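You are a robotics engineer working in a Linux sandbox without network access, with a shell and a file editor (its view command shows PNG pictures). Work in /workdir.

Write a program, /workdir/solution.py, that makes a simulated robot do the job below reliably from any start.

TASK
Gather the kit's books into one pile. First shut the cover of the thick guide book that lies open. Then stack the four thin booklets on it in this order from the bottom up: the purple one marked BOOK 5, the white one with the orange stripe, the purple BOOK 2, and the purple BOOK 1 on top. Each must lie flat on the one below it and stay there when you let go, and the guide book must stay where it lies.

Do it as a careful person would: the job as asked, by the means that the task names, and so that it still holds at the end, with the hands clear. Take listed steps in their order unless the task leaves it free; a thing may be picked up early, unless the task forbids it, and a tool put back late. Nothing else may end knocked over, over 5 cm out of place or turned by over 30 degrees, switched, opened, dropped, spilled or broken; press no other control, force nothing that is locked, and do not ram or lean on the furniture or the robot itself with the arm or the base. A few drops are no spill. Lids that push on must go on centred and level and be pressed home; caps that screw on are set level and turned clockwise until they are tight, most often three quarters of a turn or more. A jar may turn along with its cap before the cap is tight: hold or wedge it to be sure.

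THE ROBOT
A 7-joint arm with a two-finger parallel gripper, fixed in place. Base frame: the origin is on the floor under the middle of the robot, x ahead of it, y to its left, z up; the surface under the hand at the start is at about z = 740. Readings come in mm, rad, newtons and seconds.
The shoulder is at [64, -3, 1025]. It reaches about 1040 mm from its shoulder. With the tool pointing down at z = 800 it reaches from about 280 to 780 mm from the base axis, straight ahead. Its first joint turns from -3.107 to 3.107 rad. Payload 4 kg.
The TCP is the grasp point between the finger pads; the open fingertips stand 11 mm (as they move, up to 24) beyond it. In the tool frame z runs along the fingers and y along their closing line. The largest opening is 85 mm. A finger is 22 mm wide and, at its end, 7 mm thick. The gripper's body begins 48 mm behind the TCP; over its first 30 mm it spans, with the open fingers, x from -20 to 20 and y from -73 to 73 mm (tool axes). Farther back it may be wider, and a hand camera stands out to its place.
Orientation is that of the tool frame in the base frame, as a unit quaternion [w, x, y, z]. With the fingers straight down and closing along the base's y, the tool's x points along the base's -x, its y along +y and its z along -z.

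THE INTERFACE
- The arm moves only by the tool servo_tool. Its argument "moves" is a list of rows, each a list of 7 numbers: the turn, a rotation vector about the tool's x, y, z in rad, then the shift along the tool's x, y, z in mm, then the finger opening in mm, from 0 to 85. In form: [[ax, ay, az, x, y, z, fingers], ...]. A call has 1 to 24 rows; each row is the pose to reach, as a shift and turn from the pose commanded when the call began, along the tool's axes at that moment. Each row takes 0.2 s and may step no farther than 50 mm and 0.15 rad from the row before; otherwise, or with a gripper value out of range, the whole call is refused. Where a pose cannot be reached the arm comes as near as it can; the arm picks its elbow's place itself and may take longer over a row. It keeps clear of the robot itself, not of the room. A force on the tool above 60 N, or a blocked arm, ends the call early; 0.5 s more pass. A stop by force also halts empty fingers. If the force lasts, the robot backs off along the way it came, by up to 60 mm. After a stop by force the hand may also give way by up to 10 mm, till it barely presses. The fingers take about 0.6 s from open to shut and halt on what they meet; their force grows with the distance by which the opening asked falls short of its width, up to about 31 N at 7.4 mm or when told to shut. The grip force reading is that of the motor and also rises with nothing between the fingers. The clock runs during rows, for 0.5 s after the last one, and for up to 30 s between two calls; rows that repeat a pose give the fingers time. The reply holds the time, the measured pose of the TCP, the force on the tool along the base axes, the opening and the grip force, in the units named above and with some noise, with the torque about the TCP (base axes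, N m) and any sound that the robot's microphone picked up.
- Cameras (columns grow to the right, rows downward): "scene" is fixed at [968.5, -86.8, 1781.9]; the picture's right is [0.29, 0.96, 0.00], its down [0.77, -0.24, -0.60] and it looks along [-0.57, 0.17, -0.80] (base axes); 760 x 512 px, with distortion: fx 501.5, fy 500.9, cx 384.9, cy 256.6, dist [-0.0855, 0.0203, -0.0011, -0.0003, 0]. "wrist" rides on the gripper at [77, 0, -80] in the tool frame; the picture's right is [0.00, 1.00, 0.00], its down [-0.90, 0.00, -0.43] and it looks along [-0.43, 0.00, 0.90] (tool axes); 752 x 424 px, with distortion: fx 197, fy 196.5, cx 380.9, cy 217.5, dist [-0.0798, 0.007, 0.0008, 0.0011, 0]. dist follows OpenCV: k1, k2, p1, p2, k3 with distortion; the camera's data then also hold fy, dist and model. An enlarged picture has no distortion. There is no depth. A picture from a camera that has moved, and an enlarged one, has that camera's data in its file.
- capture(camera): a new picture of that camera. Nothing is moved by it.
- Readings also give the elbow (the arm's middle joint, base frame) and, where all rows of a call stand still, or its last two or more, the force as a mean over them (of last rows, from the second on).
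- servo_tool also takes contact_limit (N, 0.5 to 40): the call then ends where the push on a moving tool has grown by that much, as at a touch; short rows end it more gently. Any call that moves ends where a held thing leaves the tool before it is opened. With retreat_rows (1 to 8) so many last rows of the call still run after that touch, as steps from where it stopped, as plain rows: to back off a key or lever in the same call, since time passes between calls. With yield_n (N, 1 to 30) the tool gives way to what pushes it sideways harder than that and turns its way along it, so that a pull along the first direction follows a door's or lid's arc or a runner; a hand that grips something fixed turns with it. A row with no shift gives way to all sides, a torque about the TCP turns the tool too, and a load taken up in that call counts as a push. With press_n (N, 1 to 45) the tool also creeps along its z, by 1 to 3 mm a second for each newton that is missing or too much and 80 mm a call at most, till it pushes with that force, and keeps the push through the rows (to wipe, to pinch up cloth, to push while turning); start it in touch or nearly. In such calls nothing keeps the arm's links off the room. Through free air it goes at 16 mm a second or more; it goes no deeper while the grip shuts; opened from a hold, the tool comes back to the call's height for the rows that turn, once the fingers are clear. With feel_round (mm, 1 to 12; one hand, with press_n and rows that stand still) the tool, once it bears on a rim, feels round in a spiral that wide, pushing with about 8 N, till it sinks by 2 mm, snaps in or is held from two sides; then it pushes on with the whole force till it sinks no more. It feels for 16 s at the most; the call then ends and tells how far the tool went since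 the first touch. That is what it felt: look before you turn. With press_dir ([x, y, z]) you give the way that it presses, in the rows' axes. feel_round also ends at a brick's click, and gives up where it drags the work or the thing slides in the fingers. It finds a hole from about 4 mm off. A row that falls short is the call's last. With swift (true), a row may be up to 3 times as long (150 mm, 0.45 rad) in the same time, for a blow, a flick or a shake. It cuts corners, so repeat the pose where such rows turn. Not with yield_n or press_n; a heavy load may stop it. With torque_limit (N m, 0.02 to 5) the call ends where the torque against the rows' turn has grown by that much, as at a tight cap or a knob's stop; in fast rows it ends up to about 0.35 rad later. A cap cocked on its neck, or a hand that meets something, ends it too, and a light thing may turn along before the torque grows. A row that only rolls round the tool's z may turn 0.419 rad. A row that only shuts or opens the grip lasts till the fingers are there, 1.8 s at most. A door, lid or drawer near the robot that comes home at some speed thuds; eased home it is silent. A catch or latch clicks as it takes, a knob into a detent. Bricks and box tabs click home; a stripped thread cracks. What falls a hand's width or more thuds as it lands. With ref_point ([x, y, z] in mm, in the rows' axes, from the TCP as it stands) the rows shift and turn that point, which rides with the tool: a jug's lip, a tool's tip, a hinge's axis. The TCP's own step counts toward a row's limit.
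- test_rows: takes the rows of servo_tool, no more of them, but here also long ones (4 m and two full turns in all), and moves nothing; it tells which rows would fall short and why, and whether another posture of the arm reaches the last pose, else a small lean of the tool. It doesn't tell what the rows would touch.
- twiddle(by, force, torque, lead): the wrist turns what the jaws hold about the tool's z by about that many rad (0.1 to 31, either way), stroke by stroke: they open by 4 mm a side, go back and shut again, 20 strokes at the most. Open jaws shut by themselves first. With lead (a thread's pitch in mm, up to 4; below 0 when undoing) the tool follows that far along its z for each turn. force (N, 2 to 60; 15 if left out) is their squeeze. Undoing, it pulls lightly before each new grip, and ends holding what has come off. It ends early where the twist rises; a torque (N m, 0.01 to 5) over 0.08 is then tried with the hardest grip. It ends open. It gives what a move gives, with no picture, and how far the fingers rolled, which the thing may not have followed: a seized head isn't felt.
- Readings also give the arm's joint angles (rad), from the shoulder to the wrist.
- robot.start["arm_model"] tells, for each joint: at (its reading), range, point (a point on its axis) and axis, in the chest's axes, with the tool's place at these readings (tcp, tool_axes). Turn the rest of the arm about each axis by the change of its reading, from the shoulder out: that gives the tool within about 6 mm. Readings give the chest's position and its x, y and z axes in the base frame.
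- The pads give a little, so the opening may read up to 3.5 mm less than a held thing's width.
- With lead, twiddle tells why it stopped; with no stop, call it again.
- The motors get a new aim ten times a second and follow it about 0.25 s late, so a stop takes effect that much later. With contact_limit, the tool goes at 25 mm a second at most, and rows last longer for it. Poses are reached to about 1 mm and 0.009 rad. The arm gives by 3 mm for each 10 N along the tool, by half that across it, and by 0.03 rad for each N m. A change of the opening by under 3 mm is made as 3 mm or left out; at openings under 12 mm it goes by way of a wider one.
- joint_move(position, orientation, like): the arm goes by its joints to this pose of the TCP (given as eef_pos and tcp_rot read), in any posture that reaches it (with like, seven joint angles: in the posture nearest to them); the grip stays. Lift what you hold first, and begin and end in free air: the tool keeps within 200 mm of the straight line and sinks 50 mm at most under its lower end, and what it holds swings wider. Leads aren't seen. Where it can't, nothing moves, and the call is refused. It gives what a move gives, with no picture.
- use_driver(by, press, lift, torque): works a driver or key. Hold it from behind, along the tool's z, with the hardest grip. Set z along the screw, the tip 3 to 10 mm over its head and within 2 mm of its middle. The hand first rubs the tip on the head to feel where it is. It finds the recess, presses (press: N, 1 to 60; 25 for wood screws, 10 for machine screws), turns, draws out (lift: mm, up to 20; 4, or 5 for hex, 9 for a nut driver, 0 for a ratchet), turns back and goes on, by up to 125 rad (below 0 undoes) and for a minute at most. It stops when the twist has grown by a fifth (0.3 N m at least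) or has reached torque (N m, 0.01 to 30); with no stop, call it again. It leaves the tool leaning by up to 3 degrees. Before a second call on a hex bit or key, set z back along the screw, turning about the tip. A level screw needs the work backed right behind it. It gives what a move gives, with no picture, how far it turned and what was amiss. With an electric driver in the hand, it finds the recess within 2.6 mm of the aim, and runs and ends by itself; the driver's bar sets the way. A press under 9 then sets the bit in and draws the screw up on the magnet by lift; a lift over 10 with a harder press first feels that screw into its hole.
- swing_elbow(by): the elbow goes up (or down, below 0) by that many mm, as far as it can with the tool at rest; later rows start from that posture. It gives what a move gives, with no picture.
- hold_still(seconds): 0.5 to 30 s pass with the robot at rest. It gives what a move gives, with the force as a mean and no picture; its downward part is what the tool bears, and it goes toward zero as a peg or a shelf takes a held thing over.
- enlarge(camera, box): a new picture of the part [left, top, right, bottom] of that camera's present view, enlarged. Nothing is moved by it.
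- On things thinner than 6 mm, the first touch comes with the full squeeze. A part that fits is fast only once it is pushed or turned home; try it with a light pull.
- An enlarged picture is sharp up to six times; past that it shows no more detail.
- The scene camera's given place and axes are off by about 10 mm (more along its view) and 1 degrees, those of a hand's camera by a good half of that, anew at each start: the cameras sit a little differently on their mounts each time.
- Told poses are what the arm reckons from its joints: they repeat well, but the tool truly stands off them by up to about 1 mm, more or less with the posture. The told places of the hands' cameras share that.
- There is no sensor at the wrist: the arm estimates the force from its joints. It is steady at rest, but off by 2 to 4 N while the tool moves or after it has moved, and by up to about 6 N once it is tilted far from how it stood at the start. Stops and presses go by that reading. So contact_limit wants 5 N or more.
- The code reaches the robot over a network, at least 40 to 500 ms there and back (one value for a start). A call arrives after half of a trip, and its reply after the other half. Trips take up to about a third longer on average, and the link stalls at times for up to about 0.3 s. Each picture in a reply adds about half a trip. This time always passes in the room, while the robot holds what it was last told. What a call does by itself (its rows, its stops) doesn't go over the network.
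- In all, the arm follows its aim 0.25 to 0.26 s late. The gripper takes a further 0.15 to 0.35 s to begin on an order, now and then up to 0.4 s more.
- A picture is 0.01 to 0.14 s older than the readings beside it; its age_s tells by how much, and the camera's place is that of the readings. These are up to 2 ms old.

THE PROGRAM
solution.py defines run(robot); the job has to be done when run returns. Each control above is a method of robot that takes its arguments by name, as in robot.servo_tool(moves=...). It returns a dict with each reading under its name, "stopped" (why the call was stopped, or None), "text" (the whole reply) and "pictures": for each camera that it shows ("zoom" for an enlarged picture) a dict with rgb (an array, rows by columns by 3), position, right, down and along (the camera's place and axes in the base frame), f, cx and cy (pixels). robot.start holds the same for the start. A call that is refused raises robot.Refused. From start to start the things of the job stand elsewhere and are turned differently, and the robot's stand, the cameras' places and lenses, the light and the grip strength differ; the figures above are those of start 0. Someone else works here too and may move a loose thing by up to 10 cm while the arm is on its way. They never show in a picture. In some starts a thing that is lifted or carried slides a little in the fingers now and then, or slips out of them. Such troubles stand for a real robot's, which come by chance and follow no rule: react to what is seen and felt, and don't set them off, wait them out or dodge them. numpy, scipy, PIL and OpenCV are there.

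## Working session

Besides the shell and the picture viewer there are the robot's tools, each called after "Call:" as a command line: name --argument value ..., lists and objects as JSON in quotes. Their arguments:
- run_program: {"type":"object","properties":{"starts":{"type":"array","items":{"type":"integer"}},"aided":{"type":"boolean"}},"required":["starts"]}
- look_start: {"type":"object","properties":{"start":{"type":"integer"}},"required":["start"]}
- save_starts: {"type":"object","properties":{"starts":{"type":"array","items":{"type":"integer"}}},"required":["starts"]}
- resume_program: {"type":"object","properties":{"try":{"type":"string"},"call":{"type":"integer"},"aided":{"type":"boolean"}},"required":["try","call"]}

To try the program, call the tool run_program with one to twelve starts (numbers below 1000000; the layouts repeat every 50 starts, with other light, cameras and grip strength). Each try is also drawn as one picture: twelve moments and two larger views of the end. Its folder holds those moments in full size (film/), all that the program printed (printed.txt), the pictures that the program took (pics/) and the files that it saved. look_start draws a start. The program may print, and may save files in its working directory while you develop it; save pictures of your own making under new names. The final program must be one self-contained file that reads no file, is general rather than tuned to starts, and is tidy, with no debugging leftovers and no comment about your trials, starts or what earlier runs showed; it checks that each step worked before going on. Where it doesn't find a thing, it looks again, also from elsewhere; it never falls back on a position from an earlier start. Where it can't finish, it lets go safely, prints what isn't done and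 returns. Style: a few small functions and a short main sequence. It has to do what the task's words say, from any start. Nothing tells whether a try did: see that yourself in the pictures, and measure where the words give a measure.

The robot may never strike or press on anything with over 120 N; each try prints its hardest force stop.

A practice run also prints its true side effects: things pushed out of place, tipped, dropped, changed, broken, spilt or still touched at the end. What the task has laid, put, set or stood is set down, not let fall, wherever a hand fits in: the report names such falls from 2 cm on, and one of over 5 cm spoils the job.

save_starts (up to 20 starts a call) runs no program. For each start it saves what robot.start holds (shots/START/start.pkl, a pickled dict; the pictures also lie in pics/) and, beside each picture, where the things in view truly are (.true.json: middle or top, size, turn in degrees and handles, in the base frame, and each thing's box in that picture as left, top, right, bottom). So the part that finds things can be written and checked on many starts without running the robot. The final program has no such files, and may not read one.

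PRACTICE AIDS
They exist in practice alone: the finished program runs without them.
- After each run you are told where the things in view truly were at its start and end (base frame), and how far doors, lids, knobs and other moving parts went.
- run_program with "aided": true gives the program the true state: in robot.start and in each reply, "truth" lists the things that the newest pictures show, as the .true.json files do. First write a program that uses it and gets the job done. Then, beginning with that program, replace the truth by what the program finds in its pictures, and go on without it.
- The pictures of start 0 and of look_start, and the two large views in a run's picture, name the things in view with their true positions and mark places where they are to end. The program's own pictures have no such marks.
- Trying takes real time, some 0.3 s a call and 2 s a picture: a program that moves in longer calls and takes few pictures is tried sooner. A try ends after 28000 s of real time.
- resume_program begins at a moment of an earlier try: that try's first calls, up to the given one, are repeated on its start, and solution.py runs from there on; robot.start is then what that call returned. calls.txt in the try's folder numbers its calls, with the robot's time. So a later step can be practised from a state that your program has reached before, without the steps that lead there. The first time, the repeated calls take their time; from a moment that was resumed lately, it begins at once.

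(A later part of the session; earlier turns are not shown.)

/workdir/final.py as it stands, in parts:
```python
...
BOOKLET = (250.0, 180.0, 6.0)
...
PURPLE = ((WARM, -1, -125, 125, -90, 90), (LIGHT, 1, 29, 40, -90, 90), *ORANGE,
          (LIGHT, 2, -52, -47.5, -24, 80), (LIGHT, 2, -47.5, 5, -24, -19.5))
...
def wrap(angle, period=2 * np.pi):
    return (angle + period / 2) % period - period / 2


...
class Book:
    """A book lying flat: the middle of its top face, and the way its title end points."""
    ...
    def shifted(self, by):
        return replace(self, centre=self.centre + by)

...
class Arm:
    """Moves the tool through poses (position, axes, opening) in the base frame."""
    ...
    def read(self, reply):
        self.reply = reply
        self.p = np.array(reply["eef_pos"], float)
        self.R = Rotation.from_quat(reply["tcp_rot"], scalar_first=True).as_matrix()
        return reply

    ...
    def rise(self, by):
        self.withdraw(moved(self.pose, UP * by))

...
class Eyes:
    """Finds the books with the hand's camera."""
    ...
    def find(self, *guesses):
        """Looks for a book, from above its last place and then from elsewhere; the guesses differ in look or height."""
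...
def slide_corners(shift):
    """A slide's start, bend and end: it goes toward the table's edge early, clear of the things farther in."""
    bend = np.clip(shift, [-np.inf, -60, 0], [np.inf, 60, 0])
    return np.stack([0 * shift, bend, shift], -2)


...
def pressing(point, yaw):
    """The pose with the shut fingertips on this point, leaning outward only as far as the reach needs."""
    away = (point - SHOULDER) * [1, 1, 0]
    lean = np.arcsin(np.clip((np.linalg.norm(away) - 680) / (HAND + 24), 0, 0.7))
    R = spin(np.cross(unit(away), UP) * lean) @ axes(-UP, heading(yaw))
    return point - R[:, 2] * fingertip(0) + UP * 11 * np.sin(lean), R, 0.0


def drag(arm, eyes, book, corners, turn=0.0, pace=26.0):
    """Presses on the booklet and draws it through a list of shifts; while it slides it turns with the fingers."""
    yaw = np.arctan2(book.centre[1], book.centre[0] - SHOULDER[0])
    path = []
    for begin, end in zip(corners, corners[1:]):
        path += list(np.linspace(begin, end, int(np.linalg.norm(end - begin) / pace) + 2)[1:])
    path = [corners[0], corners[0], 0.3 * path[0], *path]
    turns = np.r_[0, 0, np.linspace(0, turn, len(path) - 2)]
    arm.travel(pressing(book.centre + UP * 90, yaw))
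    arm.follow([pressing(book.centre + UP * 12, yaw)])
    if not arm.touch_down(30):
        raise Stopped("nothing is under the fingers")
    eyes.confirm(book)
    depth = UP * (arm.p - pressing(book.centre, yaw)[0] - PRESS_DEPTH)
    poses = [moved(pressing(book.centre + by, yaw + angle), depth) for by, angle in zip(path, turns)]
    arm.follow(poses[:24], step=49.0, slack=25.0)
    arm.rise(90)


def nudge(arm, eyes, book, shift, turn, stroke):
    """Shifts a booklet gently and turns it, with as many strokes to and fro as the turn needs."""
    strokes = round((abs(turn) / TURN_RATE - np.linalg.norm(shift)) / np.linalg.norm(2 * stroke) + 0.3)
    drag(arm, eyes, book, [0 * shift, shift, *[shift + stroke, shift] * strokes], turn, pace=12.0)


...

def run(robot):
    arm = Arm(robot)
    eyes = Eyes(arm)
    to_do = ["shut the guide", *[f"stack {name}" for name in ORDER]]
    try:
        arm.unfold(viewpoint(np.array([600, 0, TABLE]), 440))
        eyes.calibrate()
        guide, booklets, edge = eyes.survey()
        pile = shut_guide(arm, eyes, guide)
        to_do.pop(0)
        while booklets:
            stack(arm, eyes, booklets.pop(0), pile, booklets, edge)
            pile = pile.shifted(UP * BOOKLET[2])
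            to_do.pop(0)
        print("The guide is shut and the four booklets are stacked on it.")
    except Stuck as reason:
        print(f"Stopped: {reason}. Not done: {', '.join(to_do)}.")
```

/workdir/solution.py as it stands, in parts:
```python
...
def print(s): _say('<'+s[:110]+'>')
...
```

Call:
run_program --starts '[29,0,1,2,3,5,9,17,27,30]'

```text
start 29: the program ran to its end; ended at 406 s after 164 calls; force stops 0; side effects: none; picture: runs/031_start29/film.png
truly, at the start (base frame, mm): guide book cover middle [285.0, -522.0, 772.0], turned to 175.0 degrees (shut 0.0, open 175.0); plan booklet middle [490.0, -260.0, 743.0], turned -90.0 degrees; assembly guide book middle [490.0, -565.0, 751.0], turned -12.0 degrees; plan booklet middle [484.0, -12.0, 743.0], turned -173.0 degrees; plan booklet middle [490.0, 230.0, 743.0], turned -90.0 degrees; plan booklet middle [490.0, 420.0, 743.0], turned -90.0 degrees
truly, at the end (base frame, mm): guide book cover middle [490.0, -565.0, 763.0], turned to -0.0 degrees (shut 0.0, open 175.0); plan booklet middle [494.0, -567.0, 767.0], turned -102.0 degrees; assembly guide book middle [490.0, -565.0, 751.0], turned -12.0 degrees; plan booklet middle [490.0, -568.0, 773.0], turned 168.0 degrees; plan booklet middle [490.0, -564.0, 778.0], turned 168.0 degrees; plan booklet middle [487.0, -569.0, 784.0], turned 169.0 degrees; finished parts tray middle [720.0, -390.0, 754.0], turned -90.0 degrees; plate cleaner spray trigger middle [850.0, -440.0, 920.0], turned to -0.0 degrees (shut 0.0, open 20.0); sponge middle [715.0, -235.0, 756.0]
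truly, parts that move: guide book cover turns from 0 (shut) to 175 (open) degrees: 175 at the start, -0 to 175 on the way, -0 at the end; parts scale tare button slides from 0 (shut) to 2 (open) mm: -0 at the start, -0 to -0 on the way, -0 at the end; plate cleaner spray trigger turns from 0 (shut) to 20 (open) degrees: -0 at the start, -0 to -0 on the way, -0 at the end; foot block jaw slides from 0 (shut) to 3 (open) mm: 3 at the start, 3 to 3 on the way, 3 at the end; dryer dial turns from -45 (shut) to 45 (open) degrees: -45 at the start, -45 to -45 on the way, -45 at the end
n7 edge 383.2 err[-4 -4 -2] [0 2 0] [0 -2 0] 
5: [0 0 0] slide -27 -30 [3 2 0] lift a0 s5 t-11 [13 -2 0^] 
t: [0 0 0] slide -58 -240 <white booklet: it has been moved> [26 -53 1] slide -84 -190 [33 32 0] slideR -33 -30 [-2 0 -1] lift a0 s-5 t-19 [8 -4 0^] 
2: [0 0 0] slide -27 -50 [4 2 -4] lift a0 s-20 t-97 [-2 -6 0^] 
1: [0 0 0] slide -27 -240 [5 28 6] lift a28 s-20 t-107 [-5 -10 0^] <The guide is shut and the four booklets are stacked on it.> t404 elbow 1117 j3 1.3

start 0: the program ran to its end; ended at 392 s after 148 calls; force stops 0; side effects: none; picture: runs/031_start0/film.png
truly, at the start (base frame, mm): guide book cover middle [147.0, -295.0, 772.0], turned to 175.0 degrees (shut 0.0, open 175.0); plan booklet middle [401.0, 72.0, 743.0], turned -81.0 degrees; assembly guide book middle [357.0, -292.0, 751.0], turned 1.0 degrees; plan booklet middle [390.0, 340.0, 743.0], turned -90.0 degrees; plan booklet middle [390.0, 530.0, 743.0], turned -90.0 degrees; plan booklet middle [390.0, 720.0, 743.0], turned -90.0 degrees
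truly, at the end (base frame, mm): guide book cover middle [357.0, -294.0, 763.0], turned to -0.0 degrees (shut 0.0, open 175.0); plan booklet middle [356.0, -295.0, 767.0], turned -179.0 degrees; assembly guide book middle [357.0, -294.0, 751.0], turned 2.0 degrees; plan booklet middle [357.0, -291.0, 773.0], turned -179.0 degrees; plan booklet middle [356.0, -290.0, 778.0], turned -179.0 degrees; plan booklet middle [353.0, -300.0, 784.0], turned 179.0 degrees; finished parts tray middle [620.0, -90.0, 754.0], turned -90.0 degrees; spare nut bag middle [521.0, -552.0, 749.0], turned -90.0 degrees
truly, parts that move: guide book cover turns from 0 (shut) to 175 (open) degrees: 175 at the start, -0 to 175 on the way, -0 at the end; parts scale tare button slides from 0 (shut) to 2 (open) mm: -0 at the start, -0 to -0 on the way, -0 at the end; plate cleaner spray trigger turns from 0 (shut) to 20 (open) degrees: -0 at the start, -0 to -0 on the way, -0 at the end
n7 edge 282.5 err[ 1  7 -5] [0 0 0] [-2 -2 1] 
5: [-2 0 0] NUDGE -38 -0 -9 [-35 0 -5] lift a28 s-48 t-93 [-0 -10 -0^] 
t: [0 0 0] slide -28 -260 [0 0 -1] lift a0 s-48 t-88 [0 -5 0^] 
2: [2 2 0] slide -28 -450 [2 108 0] lift a0 s-48 t-88 [0 -5 -0^] 
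1: [0 0 0] slide -28 -640 [4 187 -1] lift a0 s-48 t-88 [-4 -15 -2^] <The guide is shut and the four booklets are stacked on it.> t390 elbow 1144 j3 1.3

start 1: the program ran to its end; ended at 415 s after 175 calls; force stops 0; side effects: none; picture: runs/031_start1/film.png
truly, at the start (base frame, mm): guide book cover middle [450.0, -480.0, 772.0], turned to 175.0 degrees (shut 0.0, open 175.0); plan booklet middle [439.0, -29.0, 743.0], turned -88.0 degrees; assembly guide book middle [450.0, -270.0, 751.0], turned 90.0 degrees; plan booklet middle [443.0, 264.0, 743.0], turned -98.0 degrees; plan booklet middle [440.0, 480.0, 743.0], turned -90.0 degrees; plan booklet middle [440.0, 670.0, 743.0], turned -90.0 degrees
truly, at the end (base frame, mm): guide book cover middle [450.0, -270.0, 763.0], turned to -0.0 degrees (shut 0.0, open 175.0); assembly guide book middle [450.0, -270.0, 751.0], turned 90.0 degrees; plan booklet middle [447.0, -271.0, 773.0], turned -91.0 degrees; plan booklet middle [454.0, -271.0, 778.0], turned -90.0 degrees; plan booklet middle [459.0, -269.0, 784.0], turned -90.0 degrees; finished parts tray middle [670.0, -140.0, 754.0], turned -90.0 degrees; plate cleaner spray trigger middle [800.0, -190.0, 920.0], turned to -0.0 degrees (shut 0.0, open 20.0); sponge middle [665.0, 15.0, 756.0]
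truly, parts that move: guide book cover turns from 0 (shut) to 175 (open) degrees: 175 at the start, -0 to 175 on the way, -0 at the end; plate cleaner spray trigger turns from 0 (shut) to 20 (open) degrees: -0 at the start, -0 to -0 on the way, -0 at the end; parts scale tare button slides from 0 (shut) to 2 (open) mm: -0 at the start, -0 to -0 on the way, -0 at the end
? n7 edge 331.5 err[-2 -1  2] [2 -2 -0] [0 0 0] 
5: [2 -2 -0] slide -27 -20 [3 0 -0] lift a-28 s48 t-1 [5 2 0^] 
t: [0 -2 0] NUDGE -30 -0 8 [-30 2 4] slide 3 -310 [-2 5 3] lift a-28 s48 t0 [4 -2 0^] 
2: [2 -2 0] slide -28 -540 [-2 202 0] slideR 1 -200 [0 2 0] lift a-28 s48 t0 [13 -2 0^] 
1: [2 0 0] slide -28 -730 [2 208 0] slideR -2 -200 [-2 0 -1] lift a-28 s48 t1 [16 2 0^] <The guide is shut and the four booklets are stacked on it.> t413 elbow 1130 j3 1.9

start 2: the program ran to its end; ended at 402 s after 155 calls; force stops 0; side effects: none; picture: runs/031_start2/film.png
truly, at the start (base frame, mm): guide book cover middle [256.0, -237.0, 772.0], turned to 175.0 degrees (shut 0.0, open 175.0); plan booklet middle [468.0, 61.0, 743.0], turned 179.0 degrees; assembly guide book middle [466.0, -242.0, 751.0], turned -1.0 degrees; plan booklet middle [490.0, 340.0, 743.0], turned -90.0 degrees; plan booklet middle [490.0, 530.0, 743.0], turned -90.0 degrees; plan booklet middle [490.0, 720.0, 743.0], turned -90.0 degrees
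truly, at the end (base frame, mm): guide book cover middle [466.0, -243.0, 763.0], turned to -0.0 degrees (shut 0.0, open 175.0); plan booklet middle [464.0, -243.0, 767.0], turned 89.0 degrees; assembly guide book middle [466.0, -243.0, 751.0], turned -1.0 degrees; plan booklet middle [463.0, -248.0, 773.0], turned 179.0 degrees; plan booklet middle [463.0, -250.0, 778.0], turned 179.0 degrees; plan booklet middle [462.0, -249.0, 784.0], turned 179.0 degrees; finished parts tray middle [720.0, -90.0, 754.0], turned -90.0 degrees; plate cleaner spray trigger middle [850.0, -140.0, 920.0], turned to -0.0 degrees (shut 0.0, open 20.0)
truly, parts that move: guide book cover turns from 0 (shut) to 175 (open) degrees: 175 at the start, -0 to 175 on the way, -0 at the end; plate cleaner spray trigger turns from 0 (shut) to 20 (open) degrees: -0 at the start, -0 to -0 on the way, -0 at the end; foot block jaw slides from 0 (shut) to 3 (open) mm: 3 at the start, 3 to 3 on the way, 3 at the end; parts scale tare button slides from 0 (shut) to 2 (open) mm: -0 at the start, -0 to -0 on the way, -0 at the end
n7 edge 380.1 err[ 3  4 -4] [0 2 0] [0 -2 0] 
5: [-2 0 0] slide -38 -10 [4 2 -2] lift a0 s-48 t-88 [-2 -8 -0^] 
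t: [0 0 0] slide -28 -160 <white booklet: it has been moved> [0 -56 2] slide -28 -20 [2 0 0] lift a0 s-20 t-93 [-2 -14 0^] 
2: [0 -2 0] slide -28 -350 [2 2 -1] lift a0 s-20 t-90 [-4 -13 0^] 
1: [0 0 0] slide -28 -540 [6 47 5] lift a28 s-20 t-97 [-4 -15 -0^] <The guide is shut and the four booklets are stacked on it.> t400 elbow 1094 j3 1.6

start 3: the program ran to its end; ended at 462 s after 175 calls; force stops 0; side effects: none; picture: runs/031_start3/film.png
truly, at the start (base frame, mm): guide book cover middle [450.0, -480.0, 772.0], turned to 175.0 degrees (shut 0.0, open 175.0); plan booklet middle [469.0, 0.0, 743.0], turned -165.0 degrees; assembly guide book middle [450.0, -270.0, 751.0], turned 90.0 degrees; plan booklet middle [440.0, 290.0, 743.0], turned -90.0 degrees; plan booklet middle [440.0, 480.0, 743.0], turned -90.0 degrees; plan booklet middle [440.0, 670.0, 743.0], turned -90.0 degrees
truly, at the end (base frame, mm): guide book cover middle [450.0, -270.0, 763.0], turned to -0.0 degrees (shut 0.0, open 175.0); plan booklet middle [449.0, -264.0, 767.0], turned 90.0 degrees; assembly guide book middle [450.0, -270.0, 751.0], turned 90.0 degrees; plan booklet middle [447.0, -271.0, 773.0], turned -89.0 degrees; plan booklet middle [441.0, -271.0, 778.0], turned -90.0 degrees; plan booklet middle [447.0, -270.0, 784.0], turned -89.0 degrees; finished parts tray middle [670.0, -140.0, 754.0], turned -90.0 degrees; plate cleaner spray trigger middle [800.0, -190.0, 920.0], turned to -0.0 degrees (shut 0.0, open 20.0); sponge middle [665.0, 15.0, 756.0]
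truly, parts that move: guide book cover turns from 0 (shut) to 175 (open) degrees: 175 at the start, -0 to 175 on the way, -0 at the end; plate cleaner spray trigger turns from 0 (shut) to 20 (open) degrees: -0 at the start, -0 to -0 on the way, -0 at the end; parts scale tare button slides from 0 (shut) to 2 (open) mm: -0 at the start, -0 to -0 on the way, -0 at the end
n7 edge 329.6 err[ 3 -2 -7] [-2 0 0] [2 -2 0] 
5: [0 0 0] NUDGE -94 -0 -15 [-92 -2 -12] slide 0 40 [0 -2 0] lift a46 s-48 t-93 [-2 -2 0^] 
t: [-2 0 0] slide -29 -350 [0 5 -1] lift a-28 s48 t1 [0 0 1^] 
2: [0 0 0] slide -30 -540 [2 32 -8] NUDGE -2 -0 8 [2 0 5] lift a-56 s48 t4 [-2 0 0^] 
1: [0 0 0] slide -30 -730 [8 264 -5] slideR -4 -250 [-2 4 -1] lift a-56 s48 t6 [5 2 0^] <The guide is shut and the four booklets are stacked on it.> t459 elbow 1078 j3 1.9

start 5: the program ran to its end; ended at 458 s after 158 calls; force stops 0; side effects: none; picture: runs/031_start5/film.png
truly, at the start (base frame, mm): guide book cover middle [450.0, -480.0, 772.0], turned to 175.0 degrees (shut 0.0, open 175.0); plan booklet middle [440.0, -10.0, 743.0], turned -90.0 degrees; assembly guide book middle [450.0, -270.0, 751.0], turned 90.0 degrees; plan booklet middle [469.0, 245.0, 743.0], turned 2.0 degrees; plan booklet middle [440.0, 480.0, 743.0], turned -90.0 degrees; plan booklet middle [440.0, 670.0, 743.0], turned -90.0 degrees; sponge middle [665.0, 15.0, 756.0]; finished parts tray middle [670.0, -140.0, 754.0], turned -90.0 degrees; plate cleaner spray trigger middle [800.0, -190.0, 920.0], turned to -0.0 degrees (shut 0.0, open 20.0)
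truly, at the end (base frame, mm): guide book cover middle [450.0, -270.0, 763.0], turned to -0.0 degrees (shut 0.0, open 175.0); plan booklet middle [448.0, -278.0, 767.0], turned -89.0 degrees; assembly guide book middle [450.0, -270.0, 751.0], turned 90.0 degrees; plan booklet middle [450.0, -273.0, 773.0], turned -90.0 degrees; plan booklet middle [451.0, -269.0, 778.0], turned -89.0 degrees; plan booklet middle [450.0, -270.0, 784.0], turned -89.0 degrees; finished parts tray middle [670.0, -140.0, 754.0], turned -90.0 degrees; sponge middle [665.0, 15.0, 756.0]
truly, parts that move: guide book cover turns from 0 (shut) to 175 (open) degrees: 175 at the start, -0 to 175 on the way, -0 at the end; plate cleaner spray trigger turns from 0 (shut) to 20 (open) degrees: -0 at the start, -0 to -0 on the way, -0 at the end; parts scale tare button slides from 0 (shut) to 2 (open) mm: -0 at the start, -0 to -0 on the way, -0 at the end; foot block jaw slides from 0 (shut) to 3 (open) mm: 3 at the start, 3 to 3 on the way, 3 at the end
? n7 edge 329.2 err[-5  9 10] [-2 2 0] [0 0 0] 
5: [0 -2 0] slide -31 -50 [0 0 -1] lift a-28 s48 t1 [8 2 0^] 
t: [0 -2 0] slide -96 -100 [0 4 -4] lift a0 s-35 t-88 [0 -13 0^] 
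2: [0 0 0] slide -32 -540 [-2 26 0] lift a-56 s48 t0 [10 2 0^] 
1: [0 0 0] slide -32 -730 [5 277 -5] slideR -1 -260 [0 0 -0] lift a-56 s48 t5 [10 0 1^] <The guide is shut and the four booklets are stacked on it.> t455 elbow 1113 j3 2.1

start 9: the program ran to its end; ended at 461 s after 165 calls; force stops 0; side effects: none; picture: runs/031_start9/film.png
truly, at the start (base frame, mm): guide book cover middle [500.0, -530.0, 772.0], turned to 175.0 degrees (shut 0.0, open 175.0); plan booklet middle [478.0, -14.0, 743.0], turned 179.0 degrees; assembly guide book middle [500.0, -320.0, 751.0], turned 90.0 degrees; plan booklet middle [490.0, 240.0, 743.0], turned -90.0 degrees; plan booklet middle [490.0, 430.0, 743.0], turned -90.0 degrees; plan booklet middle [490.0, 620.0, 743.0], turned -90.0 degrees
truly, at the end (base frame, mm): guide book cover middle [500.0, -320.0, 763.0], turned to -0.0 degrees (shut 0.0, open 175.0); plan booklet middle [502.0, -316.0, 767.0], turned 90.0 degrees; assembly guide book middle [500.0, -320.0, 751.0], turned 90.0 degrees; plan booklet middle [499.0, -322.0, 773.0], turned -90.0 degrees; plan booklet middle [498.0, -322.0, 778.0], turned -90.0 degrees; plan booklet middle [496.0, -321.0, 784.0], turned -90.0 degrees; finished parts tray middle [720.0, -190.0, 754.0], turned -90.0 degrees; sponge middle [715.0, -35.0, 756.0]
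truly, parts that move: guide book cover turns from 0 (shut) to 175 (open) degrees: 175 at the start, -0 to 175 on the way, -0 at the end; plate cleaner spray trigger turns from 0 (shut) to 20 (open) degrees: -0 at the start, -0 to -0 on the way, -0 at the end; inner tension screw turns from 0 (shut) to 1080 (open) degrees: 0 at the start, 0 to 0 on the way, 0 at the end; inner tension plunger slides from 0 (shut) to 2 (open) mm: 0 at the start, 0 to 0 on the way, 0 at the end; outer tension screw turns from 0 (shut) to 1080 (open) degrees: 0 at the start, 0 to 0 on the way, 0 at the end; parts scale tare button slides from 0 (shut) to 2 (open) mm: -0 at the start, -0 to -0 on the way, -0 at the end
n7 edge 380.1 err[ 5  6 -4] [0 0 0] [0 -2 0] 
5: [0 -2 -1] slide -55 20 [0 -2 1] lift a91 s-35 t-90 [2 -3 0^] 
t: [0 0 0] slide -30 -350 [3 198 0] slideR -3 -200 [0 4 -2] lift a0 s48 t2 [6 -0 0^] 
2: [2 2 0] slide -31 -540 [-2 28 2] lift a0 s48 t-2 [6 -0 0^] 
1: [2 0 0] slide -31 -730 [0 216 0] slideR -0 -210 [2 4 0] lift a0 s48 t0 [5 0 0^] <The guide is shut and the four booklets are stacked on it.> t458 elbow 1020 j3 2.1

start 17: the program ran to its end; ended at 449 s after 178 calls; force stops 0; side effects: none; picture: runs/031_start17/film.png
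truly, at the start (base frame, mm): guide book cover middle [400.0, -480.0, 772.0], turned to 175.0 degrees (shut 0.0, open 175.0); plan booklet middle [399.0, 5.0, 743.0], turned -166.0 degrees; assembly guide book middle [400.0, -270.0, 751.0], turned 90.0 degrees; plan booklet middle [390.0, 290.0, 743.0], turned -90.0 degrees; plan booklet middle [390.0, 480.0, 743.0], turned -90.0 degrees; plan booklet middle [390.0, 670.0, 743.0], turned -90.0 degrees; plate cleaner spray trigger middle [750.0, -190.0, 920.0], turned to -0.0 degrees (shut 0.0, open 20.0); finished parts tray middle [620.0, -140.0, 754.0], turned -90.0 degrees
truly, at the end (base frame, mm): guide book cover middle [400.0, -270.0, 763.0], turned to -0.0 degrees (shut 0.0, open 175.0); plan booklet middle [411.0, -278.0, 767.0], turned 85.0 degrees; assembly guide book middle [400.0, -270.0, 751.0], turned 90.0 degrees; plan booklet middle [402.0, -271.0, 773.0], turned -89.0 degrees; plan booklet middle [402.0, -271.0, 778.0], turned -88.0 degrees; plan booklet middle [400.0, -270.0, 784.0], turned -89.0 degrees; finished parts tray middle [620.0, -140.0, 754.0], turned -90.0 degrees; plate cleaner spray trigger middle [750.0, -190.0, 920.0], turned to -0.0 degrees (shut 0.0, open 20.0); sponge middle [615.0, 15.0, 756.0]
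truly, parts that move: guide book cover turns from 0 (shut) to 175 (open) degrees: 175 at the start, -0 to 175 on the way, -0 at the end; plate cleaner spray trigger turns from 0 (shut) to 20 (open) degrees: -0 at the start, -0 to -0 on the way, -0 at the end; parts scale tare button slides from 0 (shut) to 2 (open) mm: -0 at the start, -0 to -0 on the way, -0 at the end; foot block jaw slides from 0 (shut) to 3 (open) mm: 3 at the start, 3 to 3 on the way, 3 at the end
? n7 edge 283.6 err[0 3 0] [0 0 0] [0 -2 0] 
5: [0 -2 -0] NUDGE -71 -0 -14 [-70 2 -10] lift a91 s-48 t-94 [0 -15 -5^] 
t: [0 0 0] slide -28 -350 [0 3 0] lift a-28 s48 t0 [10 0 2^] 
2: [0 0 0] slide -28 -540 [3 28 -2] lift a-56 s48 t2 [10 0 2^] 
1: [0 0 0] slide -28 -730 ? ? [2 595 0+++] slideR -1 -600 [0 155 0] slideR -0 -150 [0 -2 0] lift a-28 s48 t0 [8 2 0^] <The guide is shut and the four booklets are stacked on it.> t447 elbow 1080 j3 1.2

start 27: the program ran to its end; ended at 355 s after 147 calls; force stops 0; side effects: none; picture: runs/031_start27/film.png
truly, at the start (base frame, mm): guide book cover middle [202.0, -223.0, 772.0], turned to 175.0 degrees (shut 0.0, open 175.0); plan booklet middle [390.0, 40.0, 743.0], turned -90.0 degrees; assembly guide book middle [412.0, -217.0, 751.0], turned 2.0 degrees; plan booklet middle [397.0, 284.0, 743.0], turned -87.0 degrees; plan booklet middle [390.0, 530.0, 743.0], turned -90.0 degrees; plan booklet middle [393.0, 753.0, 743.0], turned 96.0 degrees
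truly, at the end (base frame, mm): guide book cover middle [412.0, -218.0, 763.0], turned to -0.0 degrees (shut 0.0, open 175.0); plan booklet middle [412.0, -219.0, 767.0], turned -178.0 degrees; assembly guide book middle [412.0, -218.0, 751.0], turned 2.0 degrees; plan booklet middle [413.0, -215.0, 773.0], turned -178.0 degrees; plan booklet middle [413.0, -222.0, 778.0], turned -178.0 degrees; plan booklet middle [413.0, -217.0, 784.0], turned 3.0 degrees; finished parts tray middle [620.0, -90.0, 754.0], turned -90.0 degrees; plate cleaner spray trigger middle [750.0, -140.0, 920.0], turned to -0.0 degrees (shut 0.0, open 20.0); sponge middle [615.0, 65.0, 756.0]
truly, parts that move: guide book cover turns from 0 (shut) to 175 (open) degrees: 175 at the start, -0 to 175 on the way, -0 at the end; plate cleaner spray trigger turns from 0 (shut) to 20 (open) degrees: -0 at the start, -0 to -0 on the way, -0 at the end; parts scale tare button slides from 0 (shut) to 2 (open) mm: -0 at the start, -0 to -0 on the way, -0 at the end; foot block jaw slides from 0 (shut) to 3 (open) mm: 3 at the start, 3 to 3 on the way, 3 at the end; dryer dial turns from -45 (shut) to 45 (open) degrees: -45 at the start, -45 to -45 on the way, -45 at the end
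n7 edge 279.1 err[-4 -2  8] [0 2 -0] [0 -2 0] 
5: [0 0 0] slide -29 40 [0 0 1] lift a0 s-48 t-89 [-0 -10 0^] 
t: [2 -2 0] slide -38 40 [4 -2 -8] lift a0 s-48 t-83 [0 -5 0^] 
2: [0 2 0] slide -31 -430 [0 0 0] lift a0 s-48 t-88 [0 -14 -1^] 
1: [0 2 0] slide -36 -290 [2 12 7] lift a0 s-48 t-101 [0 -8 0^] <The guide is shut and the four booklets are stacked on it.> t353 elbow 1110 j3 1.7

start 30: the program ran to its end; ended at 497 s after 201 calls; force stops 0; side effects: none; picture: runs/031_start30/film.png
truly, at the start (base frame, mm): guide book cover middle [400.0, -530.0, 772.0], turned to 175.0 degrees (shut 0.0, open 175.0); plan booklet middle [416.0, -55.0, 743.0], turned 13.0 degrees; assembly guide book middle [400.0, -320.0, 751.0], turned 90.0 degrees; plan booklet middle [390.0, 240.0, 743.0], turned -90.0 degrees; plan booklet middle [390.0, 430.0, 743.0], turned -90.0 degrees; plan booklet middle [390.0, 620.0, 743.0], turned -90.0 degrees
truly, at the end (base frame, mm): guide book cover middle [400.0, -320.0, 763.0], turned to -0.0 degrees (shut 0.0, open 175.0); plan booklet middle [400.0, -312.0, 767.0], turned -92.0 degrees; assembly guide book middle [400.0, -320.0, 751.0], turned 90.0 degrees; plan booklet middle [398.0, -321.0, 773.0], turned -90.0 degrees; plan booklet middle [397.0, -322.0, 778.0], turned -90.0 degrees; plan booklet middle [396.0, -321.0, 784.0], turned -90.0 degrees; finished parts tray middle [620.0, -190.0, 754.0], turned -90.0 degrees; plate cleaner spray trigger middle [750.0, -240.0, 920.0], turned to -0.0 degrees (shut 0.0, open 20.0); sponge middle [615.0, -35.0, 756.0]
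truly, parts that move: guide book cover turns from 0 (shut) to 175 (open) degrees: 175 at the start, -0 to 175 on the way, -0 at the end; plate cleaner spray trigger turns from 0 (shut) to 20 (open) degrees: -0 at the start, -0 to -0 on the way, -0 at the end; foot block jaw slides from 0 (shut) to 3 (open) mm: 3 at the start, 3 to 3 on the way, 3 at the end; parts scale tare button slides from 0 (shut) to 2 (open) mm: -0 at the start, -0 to -0 on the way, -0 at the end
n7 edge 285.2 err[ 0  5 -5] [-2 0 0] [0 -2 0] 
5: [0 0 0] NUDGE -88 -0 -13 <BOOK 5: it has been moved> [-8 48 2] NUDGE -80 -0 -15 [-78 0 -11] lift a91 s-48 t-95 [0 0 -2^] 
t: [0 0 0] slide -26 -350 [3 2 -1] lift a0 s48 t1 [5 0 0^] 
2: [-2 0 0] slide -25 -540 [2 196 0] slideR -1 -200 [3 5 0] lift a0 s48 t0 [5 0 0^] 
1: [-2 0 0] slide -25 -730 [-2 205 0] slideR 2 -210 [2 202 0] slideR -2 -200 [2 200 0] slideR -2 -200 [2 152 0] slideR -2 -150 [0 4 -1] lift a0 s48 t1 [5 0 0^] <The guide is shut and the four booklets are stacked on it.> t495 elbow 1075 j3 2.5
```

```bash
cd /workdir && sed -n 150,201p runs/031_start30/calls.txt | cut -c1-170
```

```text
150 386.9 s servo_tool
151 388.7 s servo_tool
152 388.9 s capture
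153 393.1 s servo_tool
154 394.7 s servo_tool
155 397.5 s servo_tool
156 397.8 s capture
157 399.9 s enlarge
158 404.3 s servo_tool
159 405.6 s servo_tool
160 407.5 s servo_tool
161 407.7 s capture
162 412.1 s servo_tool
163 413.6 s servo_tool
164 416.2 s servo_tool
165 416.4 s capture
166 419.1 s enlarge
167 422.9 s servo_tool
168 424.2 s servo_tool
169 426.0 s servo_tool
170 426.3 s capture
171 430.4 s servo_tool
172 432.0 s servo_tool
173 434.7 s servo_tool
174 435.0 s capture
175 437.1 s enlarge
176 440.4 s servo_tool
177 441.5 s servo_tool
178 443.3 s servo_tool
179 443.6 s capture
180 447.3 s servo_tool
181 448.9 s servo_tool
182 451.0 s servo_tool
183 451.2 s capture
184 453.1 s enlarge
185 462.4 s servo_tool
186 466.9 s servo_tool
187 468.1 s servo_tool
188 468.3 s capture
189 470.5 s servo_tool
190 473.4 s servo_tool
191 475.3 s servo_tool
192 479.0 s servo_tool
193 480.6 s servo_tool
194 482.9 s servo_tool
195 484.6 s servo_tool
196 486.8 s servo_tool
197 488.3 s servo_tool
198 493.9 s servo_tool
199 495.2 s servo_tool
200 495.4 s capture
201 497.1 s enlarge
```

View /workdir/runs/031_start30/film.png

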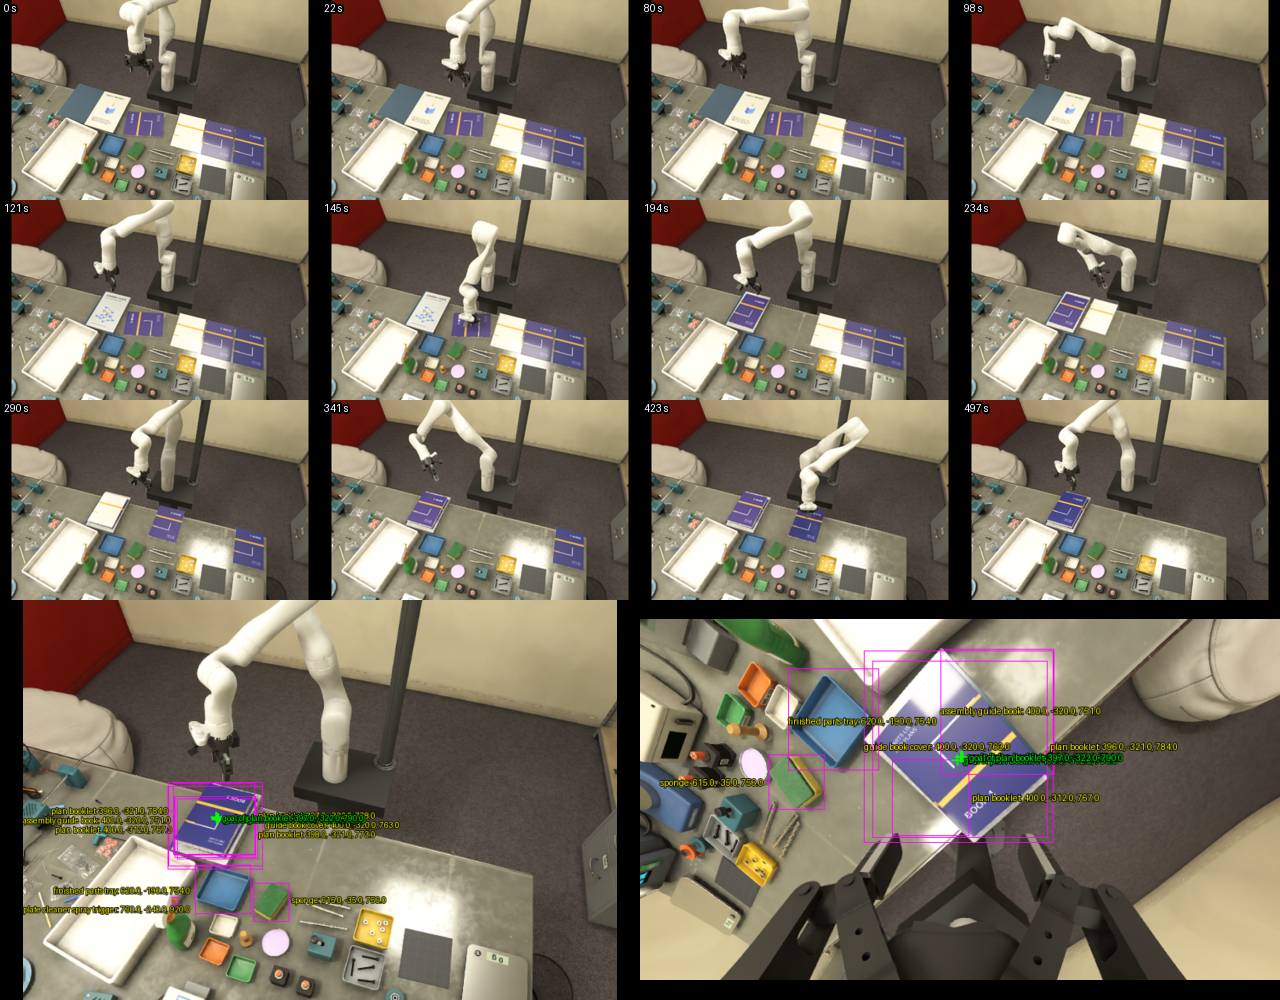

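```bash
cd /workdir && sed -n 138,150p runs/031_start30/calls.txt && python - <<'EOF'
s=open('final.py').read()
s=s.replace("def drag(arm, eyes, book, corners, turn=0.0, pace=26.0):","def drag(arm, eyes, book, corners, turn=0.0, pace=26.0, off=0):")
a=s.index("def drag("); b=s.index("def nudge(")
d=s[a:b].replace("pressing(book.centre","pressing(book.centre + off")
s=s[:a]+d+s[b:]
s+='''

def run(robot):
    arm=Arm(robot); eyes=Eyes(arm); eyes.error=np.array([0,0,0,0,5,-5.])
    book=Book("BOOK 1",BOOKLET,PURPLE,np.array([365,95,746.]),np.pi)
    eyes.name_of=lambda p,b:b.name
    eyes.confirm=lambda b:None
    book=eyes.find(book)
    for off in (60,0,60,0,40,60,40,0,60,40):
      for y in (-100,620):
        shift=np.array([365-book.centre[0],y-book.centre[1],0])
        o=-np.sign(shift[1])*off*np.array([0,1,0])
        try: drag(arm,eyes,book,slide_corners(shift),off=o)
        except Stopped as e: print(e); arm.rise(90)
        b=eyes.find(book.shifted(shift))
        print('off',off,'from %.0f to %.0f got %.0f x %.0f yaw %.0f'%(book.centre[1],y,b.centre[1],b.centre[0],np.degrees(wrap(b.yaw-np.pi))))
        book=b
'''
open('solution.py','w').write(s)
EOF
```

```text
138 358.2 s capture
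139 359.9 s enlarge
140 363.4 s servo_tool
141 364.6 s servo_tool
142 366.5 s servo_tool
143 366.7 s capture
144 372.7 s servo_tool
145 374.2 s servo_tool
146 379.2 s servo_tool
147 379.4 s capture
148 381.4 s enlarge
149 385.6 s servo_tool
150 386.9 s servo_tool
```

Call:
resume_program --try "031_start30" --call 148

```text
start 30: the program ran to its end; ended at 732 s after 142 calls; force stops 0; side effects: none; picture: runs/032_start30/film.png
truly, at the start (base frame, mm): guide book cover middle [400.0, -530.0, 772.0], turned to 175.0 degrees (shut 0.0, open 175.0); plan booklet middle [416.0, -55.0, 743.0], turned 13.0 degrees; assembly guide book middle [400.0, -320.0, 751.0], turned 90.0 degrees; plan booklet middle [390.0, 240.0, 743.0], turned -90.0 degrees; plan booklet middle [390.0, 430.0, 743.0], turned -90.0 degrees; plan booklet middle [390.0, 620.0, 743.0], turned -90.0 degrees
truly, at the end (base frame, mm): guide book cover middle [400.0, -320.0, 763.0], turned to -0.0 degrees (shut 0.0, open 175.0); plan booklet middle [400.0, -312.0, 767.0], turned -92.0 degrees; assembly guide book middle [400.0, -320.0, 751.0], turned 90.0 degrees; plan booklet middle [399.0, -322.0, 773.0], turned -90.0 degrees; plan booklet middle [393.0, -317.0, 778.0], turned -87.0 degrees; plan booklet middle [365.0, 617.0, 743.0], turned -87.0 degrees; parts scale tare button middle [594.0, 570.0, 759.0], slid to -0.0 (shut 0.0, open 2.0); black build plate middle [640.0, 435.0, 741.0], turned -87.0 degrees; parts scale middle [680.0, 625.0, 749.0], turned -90.0 degrees; large steel nut middle [577.0, 305.0, 747.0], turned -53.0 degrees; large steel nut middle [583.0, 287.0, 747.0], turned -36.0 degrees; large steel nut middle [599.0, 300.0, 747.0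], turned -43.0 degrees
truly, parts that move: guide book cover turns from 0 (shut) to 175 (open) degrees: 175 at the start, -0 to 175 on the way, -0 at the end; plate cleaner spray trigger turns from 0 (shut) to 20 (open) degrees: -0 at the start, -0 to -0 on the way, -0 at the end; foot block jaw slides from 0 (shut) to 3 (open) mm: 3 at the start, 3 to 3 on the way, 3 at the end; parts scale tare button slides from 0 (shut) to 2 (open) mm: -0 at the start, -0 to -0 on the way, -0 at the end
off 60 from 95 to -100 got 85 x 365 yaw 0
off 60 from 85 to 620 got 595 x 370 yaw 2
off 0 from 595 to -100 got -341 x 394 yaw 0
the arm fell short
off 0 from -341 to 620 got 534 x 368 yaw 0
off 60 from 534 to -100 got -348 x 393 yaw -2
the arm fell short
off 60 from -348 to 620 got 534 x 368 yaw 0
off 0 from 534 to -100 got -346 x 390 yaw -1
the arm fell short
off 0 from -346 to 620 got 534 x 368 yaw 0
off 40 from 534 to -100 got 38 x 364 yaw 0
off 40 from 38 to 620 got 535 x 368 yaw 0
off 60 from 535 to -100 got 145 x 363 yaw 2
off 60 from 145 to 620 got 612 x 370 yaw 1
off 40 from 612 to -100 got 102 x 360 yaw 1
off 40 from 102 to 620 got 620 x 368 yaw 1
off 0 from 620 to -100 got 108 x 362 yaw 0
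off 0 from 108 to 620 got 616 x 366 yaw 4
off 60 from 616 to -100 got 206 x 365 yaw 2
off 60 from 206 to 620 got 610 x 366 yaw 6
off 40 from 610 to -100 got 100 x 362 yaw 4
off 40 from 100 to 620 got 616 x 368 yaw 4
```

```bash
cd /workdir && python - <<'EOF'
s=open('final.py').read()
s=s.replace("def drag(arm, eyes, book, corners, turn=0.0, pace=26.0):","def drag(arm, eyes, book, corners, turn=0.0, pace=26.0, off=0):")
a=s.index("def drag("); b=s.index("def nudge(")
d=s[a:b].replace("pressing(book.centre","pressing(book.centre + off")
s=s[:a]+d+s[b:]
s+='''

def run(robot):
    global PRESS_DEPTH
    arm=Arm(robot); eyes=Eyes(arm); eyes.error=np.array([0,0,0,0,5,-5.])
    book=Book("BOOK 1",BOOKLET,PURPLE,np.array([365,95,746.]),np.pi)
    eyes.name_of=lambda p,b:b.name if b.centre[1]>-220 else None
    eyes.confirm=lambda b:None
    book=eyes.find(book)
    res={}
    for rep in range(3):
     for off,pace,depth in ((0,26,4.5),(0,45,4.5),(0,26,7),(0,26,2.5),(-50,26,4.5),(50,45,4.5),(0,12,4.5)):
      for y in (260,-100):
        shift=np.array([365-book.centre[0],y-book.centre[1],0])
        o=off*np.array([0,1,0])*(y<0)
        PRESS_DEPTH=depth if y<0 else 4.5
        try: drag(arm,eyes,book,np.array([0*shift,shift]),off=o,pace=pace if y<0 else 26,turn=-wrap(book.yaw-np.pi)*(y>0))
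        except Stopped as e: print(e); arm.rise(90)
        b=eyes.find(book.shifted(shift*0.7))
        if y<0: res.setdefault((off,pace,depth),[]).append('%.0f>%.0f(%.0f)'%(book.centre[1],b.centre[1],np.degrees(wrap(b.yaw-np.pi))))
        book=b
    for k,v in res.items(): print(k,*v)
'''
open('solution.py','w').write(s)
EOF
```

```text
(no output)
```

Call:
resume_program --try "031_start30" --call 148

```text
start 30: the program ran to its end; ended at 1028 s after 298 calls; force stops 1, the hardest at 60 N; side effects: none; picture: runs/033_start30/film.png
truly, at the start (base frame, mm): guide book cover middle [400.0, -530.0, 772.0], turned to 175.0 degrees (shut 0.0, open 175.0); plan booklet middle [416.0, -55.0, 743.0], turned 13.0 degrees; assembly guide book middle [400.0, -320.0, 751.0], turned 90.0 degrees; plan booklet middle [390.0, 240.0, 743.0], turned -90.0 degrees; plan booklet middle [390.0, 430.0, 743.0], turned -90.0 degrees; plan booklet middle [390.0, 620.0, 743.0], turned -90.0 degrees
truly, at the end (base frame, mm): guide book cover middle [400.0, -320.0, 763.0], turned to -0.0 degrees (shut 0.0, open 175.0); plan booklet middle [400.0, -312.0, 767.0], turned -92.0 degrees; assembly guide book middle [400.0, -320.0, 751.0], turned 90.0 degrees; plan booklet middle [398.0, -321.0, 773.0], turned -90.0 degrees; plan booklet middle [397.0, -322.0, 778.0], turned -90.0 degrees; plan booklet middle [364.0, 12.0, 743.0], turned -92.0 degrees; short steel rod middle [566.0, 125.0, 745.0], turned -55.0 degrees; short steel rod middle [587.0, 111.0, 745.0], turned 162.0 degrees; sponge middle [615.0, -35.0, 756.0]; short steel rod middle [635.0, 133.0, 745.0], turned -5.0 degrees; finished parts tray middle [620.0, -190.0, 754.0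], turned -90.0 degrees; large steel nut middle [591.0, 248.0, 747.0], turned -76.0 degrees; clamp thumb screw middle [700.0, 128.0, 798.0], turned -90.0 degrees
truly, parts that move: guide book cover turns from 0 (shut) to 175 (open) degrees: 175 at the start, -0 to 175 on the way, -0 at the end; foot block jaw slides from 0 (shut) to 3 (open) mm: 3 at the start, 3 to 3 on the way, 3 at the end; plate cleaner spray trigger turns from 0 (shut) to 20 (open) degrees: -0 at the start, -0 to -0 on the way, -0 at the end
stopped in row 7: the force on the tool passed its limit at 60 N (the readings are from after the stop); the commanded pose is now the measured one
(0, 26, 4.5) 257>-101(0) 261>85(0) 259>-99(0)
(0, 45, 4.5) -95>-99(0) 260>-97(0) 257>-99(-1)
(0, 26, 7) 260>-97(0) 261>-97(0) 259>-101(-5)
(0, 26, 2.5) 259>-89(-1) 217>-99(1) 260>-100(0)
(-50, 26, 4.5) 257>-99(0) 261>-97(-1) 259>-99(0)
(50, 45, 4.5) 261>-98(-3) 258>-101(0) -93>-99(0)
(0, 12, 4.5) 261>18(0) -95>-99(1) 259>9(-1)
```

```bash
cd /workdir && grep -v -E "s (servo_tool|capture|enlarge)$" runs/033_start30/calls.txt | head; awk 'NR>148' runs/033_start30/calls.txt | grep -c capture; awk 'NR>148{d=$2-p; p=$2; printf "%s%.1f ", ($4=="capture"?"C":""), d; if($4=="capture") print ""}' runs/033_start30/calls.txt | cat -n | head -50
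```

```text
1 9.3 s joint_move
43
     1	384.1 C0.3 
     2	3.2 1.2 1.8 2.7 1.6 2.6 C0.2 
     3	3.5 1.2 1.8 4.1 1.6 3.5 C0.2 
     4	3.3 1.1 1.8 4.2 1.5 4.2 C0.2 
     5	4.0 1.2 1.7 1.6 1.5 2.4 C0.2 
     6	3.5 1.1 1.8 4.1 1.6 4.1 C0.2 
     7	3.4 1.1 1.9 4.1 1.6 3.5 C0.2 
     8	3.3 1.1 1.8 4.2 1.5 3.6 C0.2 
     9	3.4 1.1 1.8 4.1 1.6 3.5 C0.3 
    10	3.9 1.1 1.8 4.2 1.6 3.5 C0.2 
    11	3.3 1.2 1.7 4.2 1.5 3.9 C0.3 
    12	3.2 1.1 1.7 4.2 1.7 3.5 C0.3 
    13	3.5 1.2 1.8 3.1 1.5 3.2 C0.2 
    14	3.6 1.1 1.8 4.1 1.6 3.5 C0.3 
    15	3.4 1.1 1.8 5.6 1.5 2.7 C0.3 
    16	3.4 1.1 1.8 3.3 1.5 2.8 C0.2 
    17	3.4 1.2 1.7 4.2 1.5 3.6 C0.2 
    18	3.2 1.1 1.8 2.8 1.5 2.6 C0.2 
    19	3.2 1.2 1.7 3.0 1.5 3.5 C0.2 
    20	3.5 1.2 1.8 4.1 1.6 3.5 C0.2 
    21	3.6 1.1 1.8 4.2 1.5 0.9 3.6 C0.2 
    22	3.5 1.2 1.8 4.1 1.5 3.6 C0.2 
    23	3.2 1.1 1.8 3.9 1.6 3.3 C0.2 
    24	3.3 1.3 1.7 4.2 1.5 3.6 C0.2 
    25	3.3 1.1 1.7 4.2 1.5 4.0 C0.2 
    26	3.3 1.1 1.8 4.1 1.7 3.6 C0.2 
    27	3.8 1.3 1.9 2.9 1.5 3.2 C0.2 
    28	3.5 1.2 1.8 4.1 1.6 3.6 C0.2 
    29	3.8 1.2 1.8 1.5 1.5 2.2 C0.2 
    30	3.4 1.1 1.8 4.3 1.5 3.5 C0.3 
    31	3.5 1.1 1.8 4.2 1.5 3.5 C0.3 
    32	3.3 1.2 1.8 4.2 1.5 3.6 C0.2 
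    33	3.4 1.2 1.7 3.0 1.5 3.6 C0.2 
    34	3.3 1.1 1.8 4.2 1.5 3.6 C0.2 
    35	3.5 1.1 1.9 4.1 1.5 1.1 3.6 C0.2 
    36	3.2 1.1 1.8 4.1 1.5 3.4 C0.2 
    37	3.3 1.2 1.8 4.1 1.6 3.5 C0.3 
    38	3.5 1.2 1.7 4.2 1.7 3.5 C0.3 
    39	3.0 1.2 1.8 4.3 1.5 3.9 C0.3 
    40	3.1 1.1 1.8 2.1 1.7 2.5 C0.3 
    41	3.3 1.1 1.9 1.5 1.5 2.2 C0.2 
    42	3.1 1.1 1.8 4.1 1.6 3.5 C0.3 
    43	3.2 1.3 1.8 5.6 1.5 2.8 C0.2 
```

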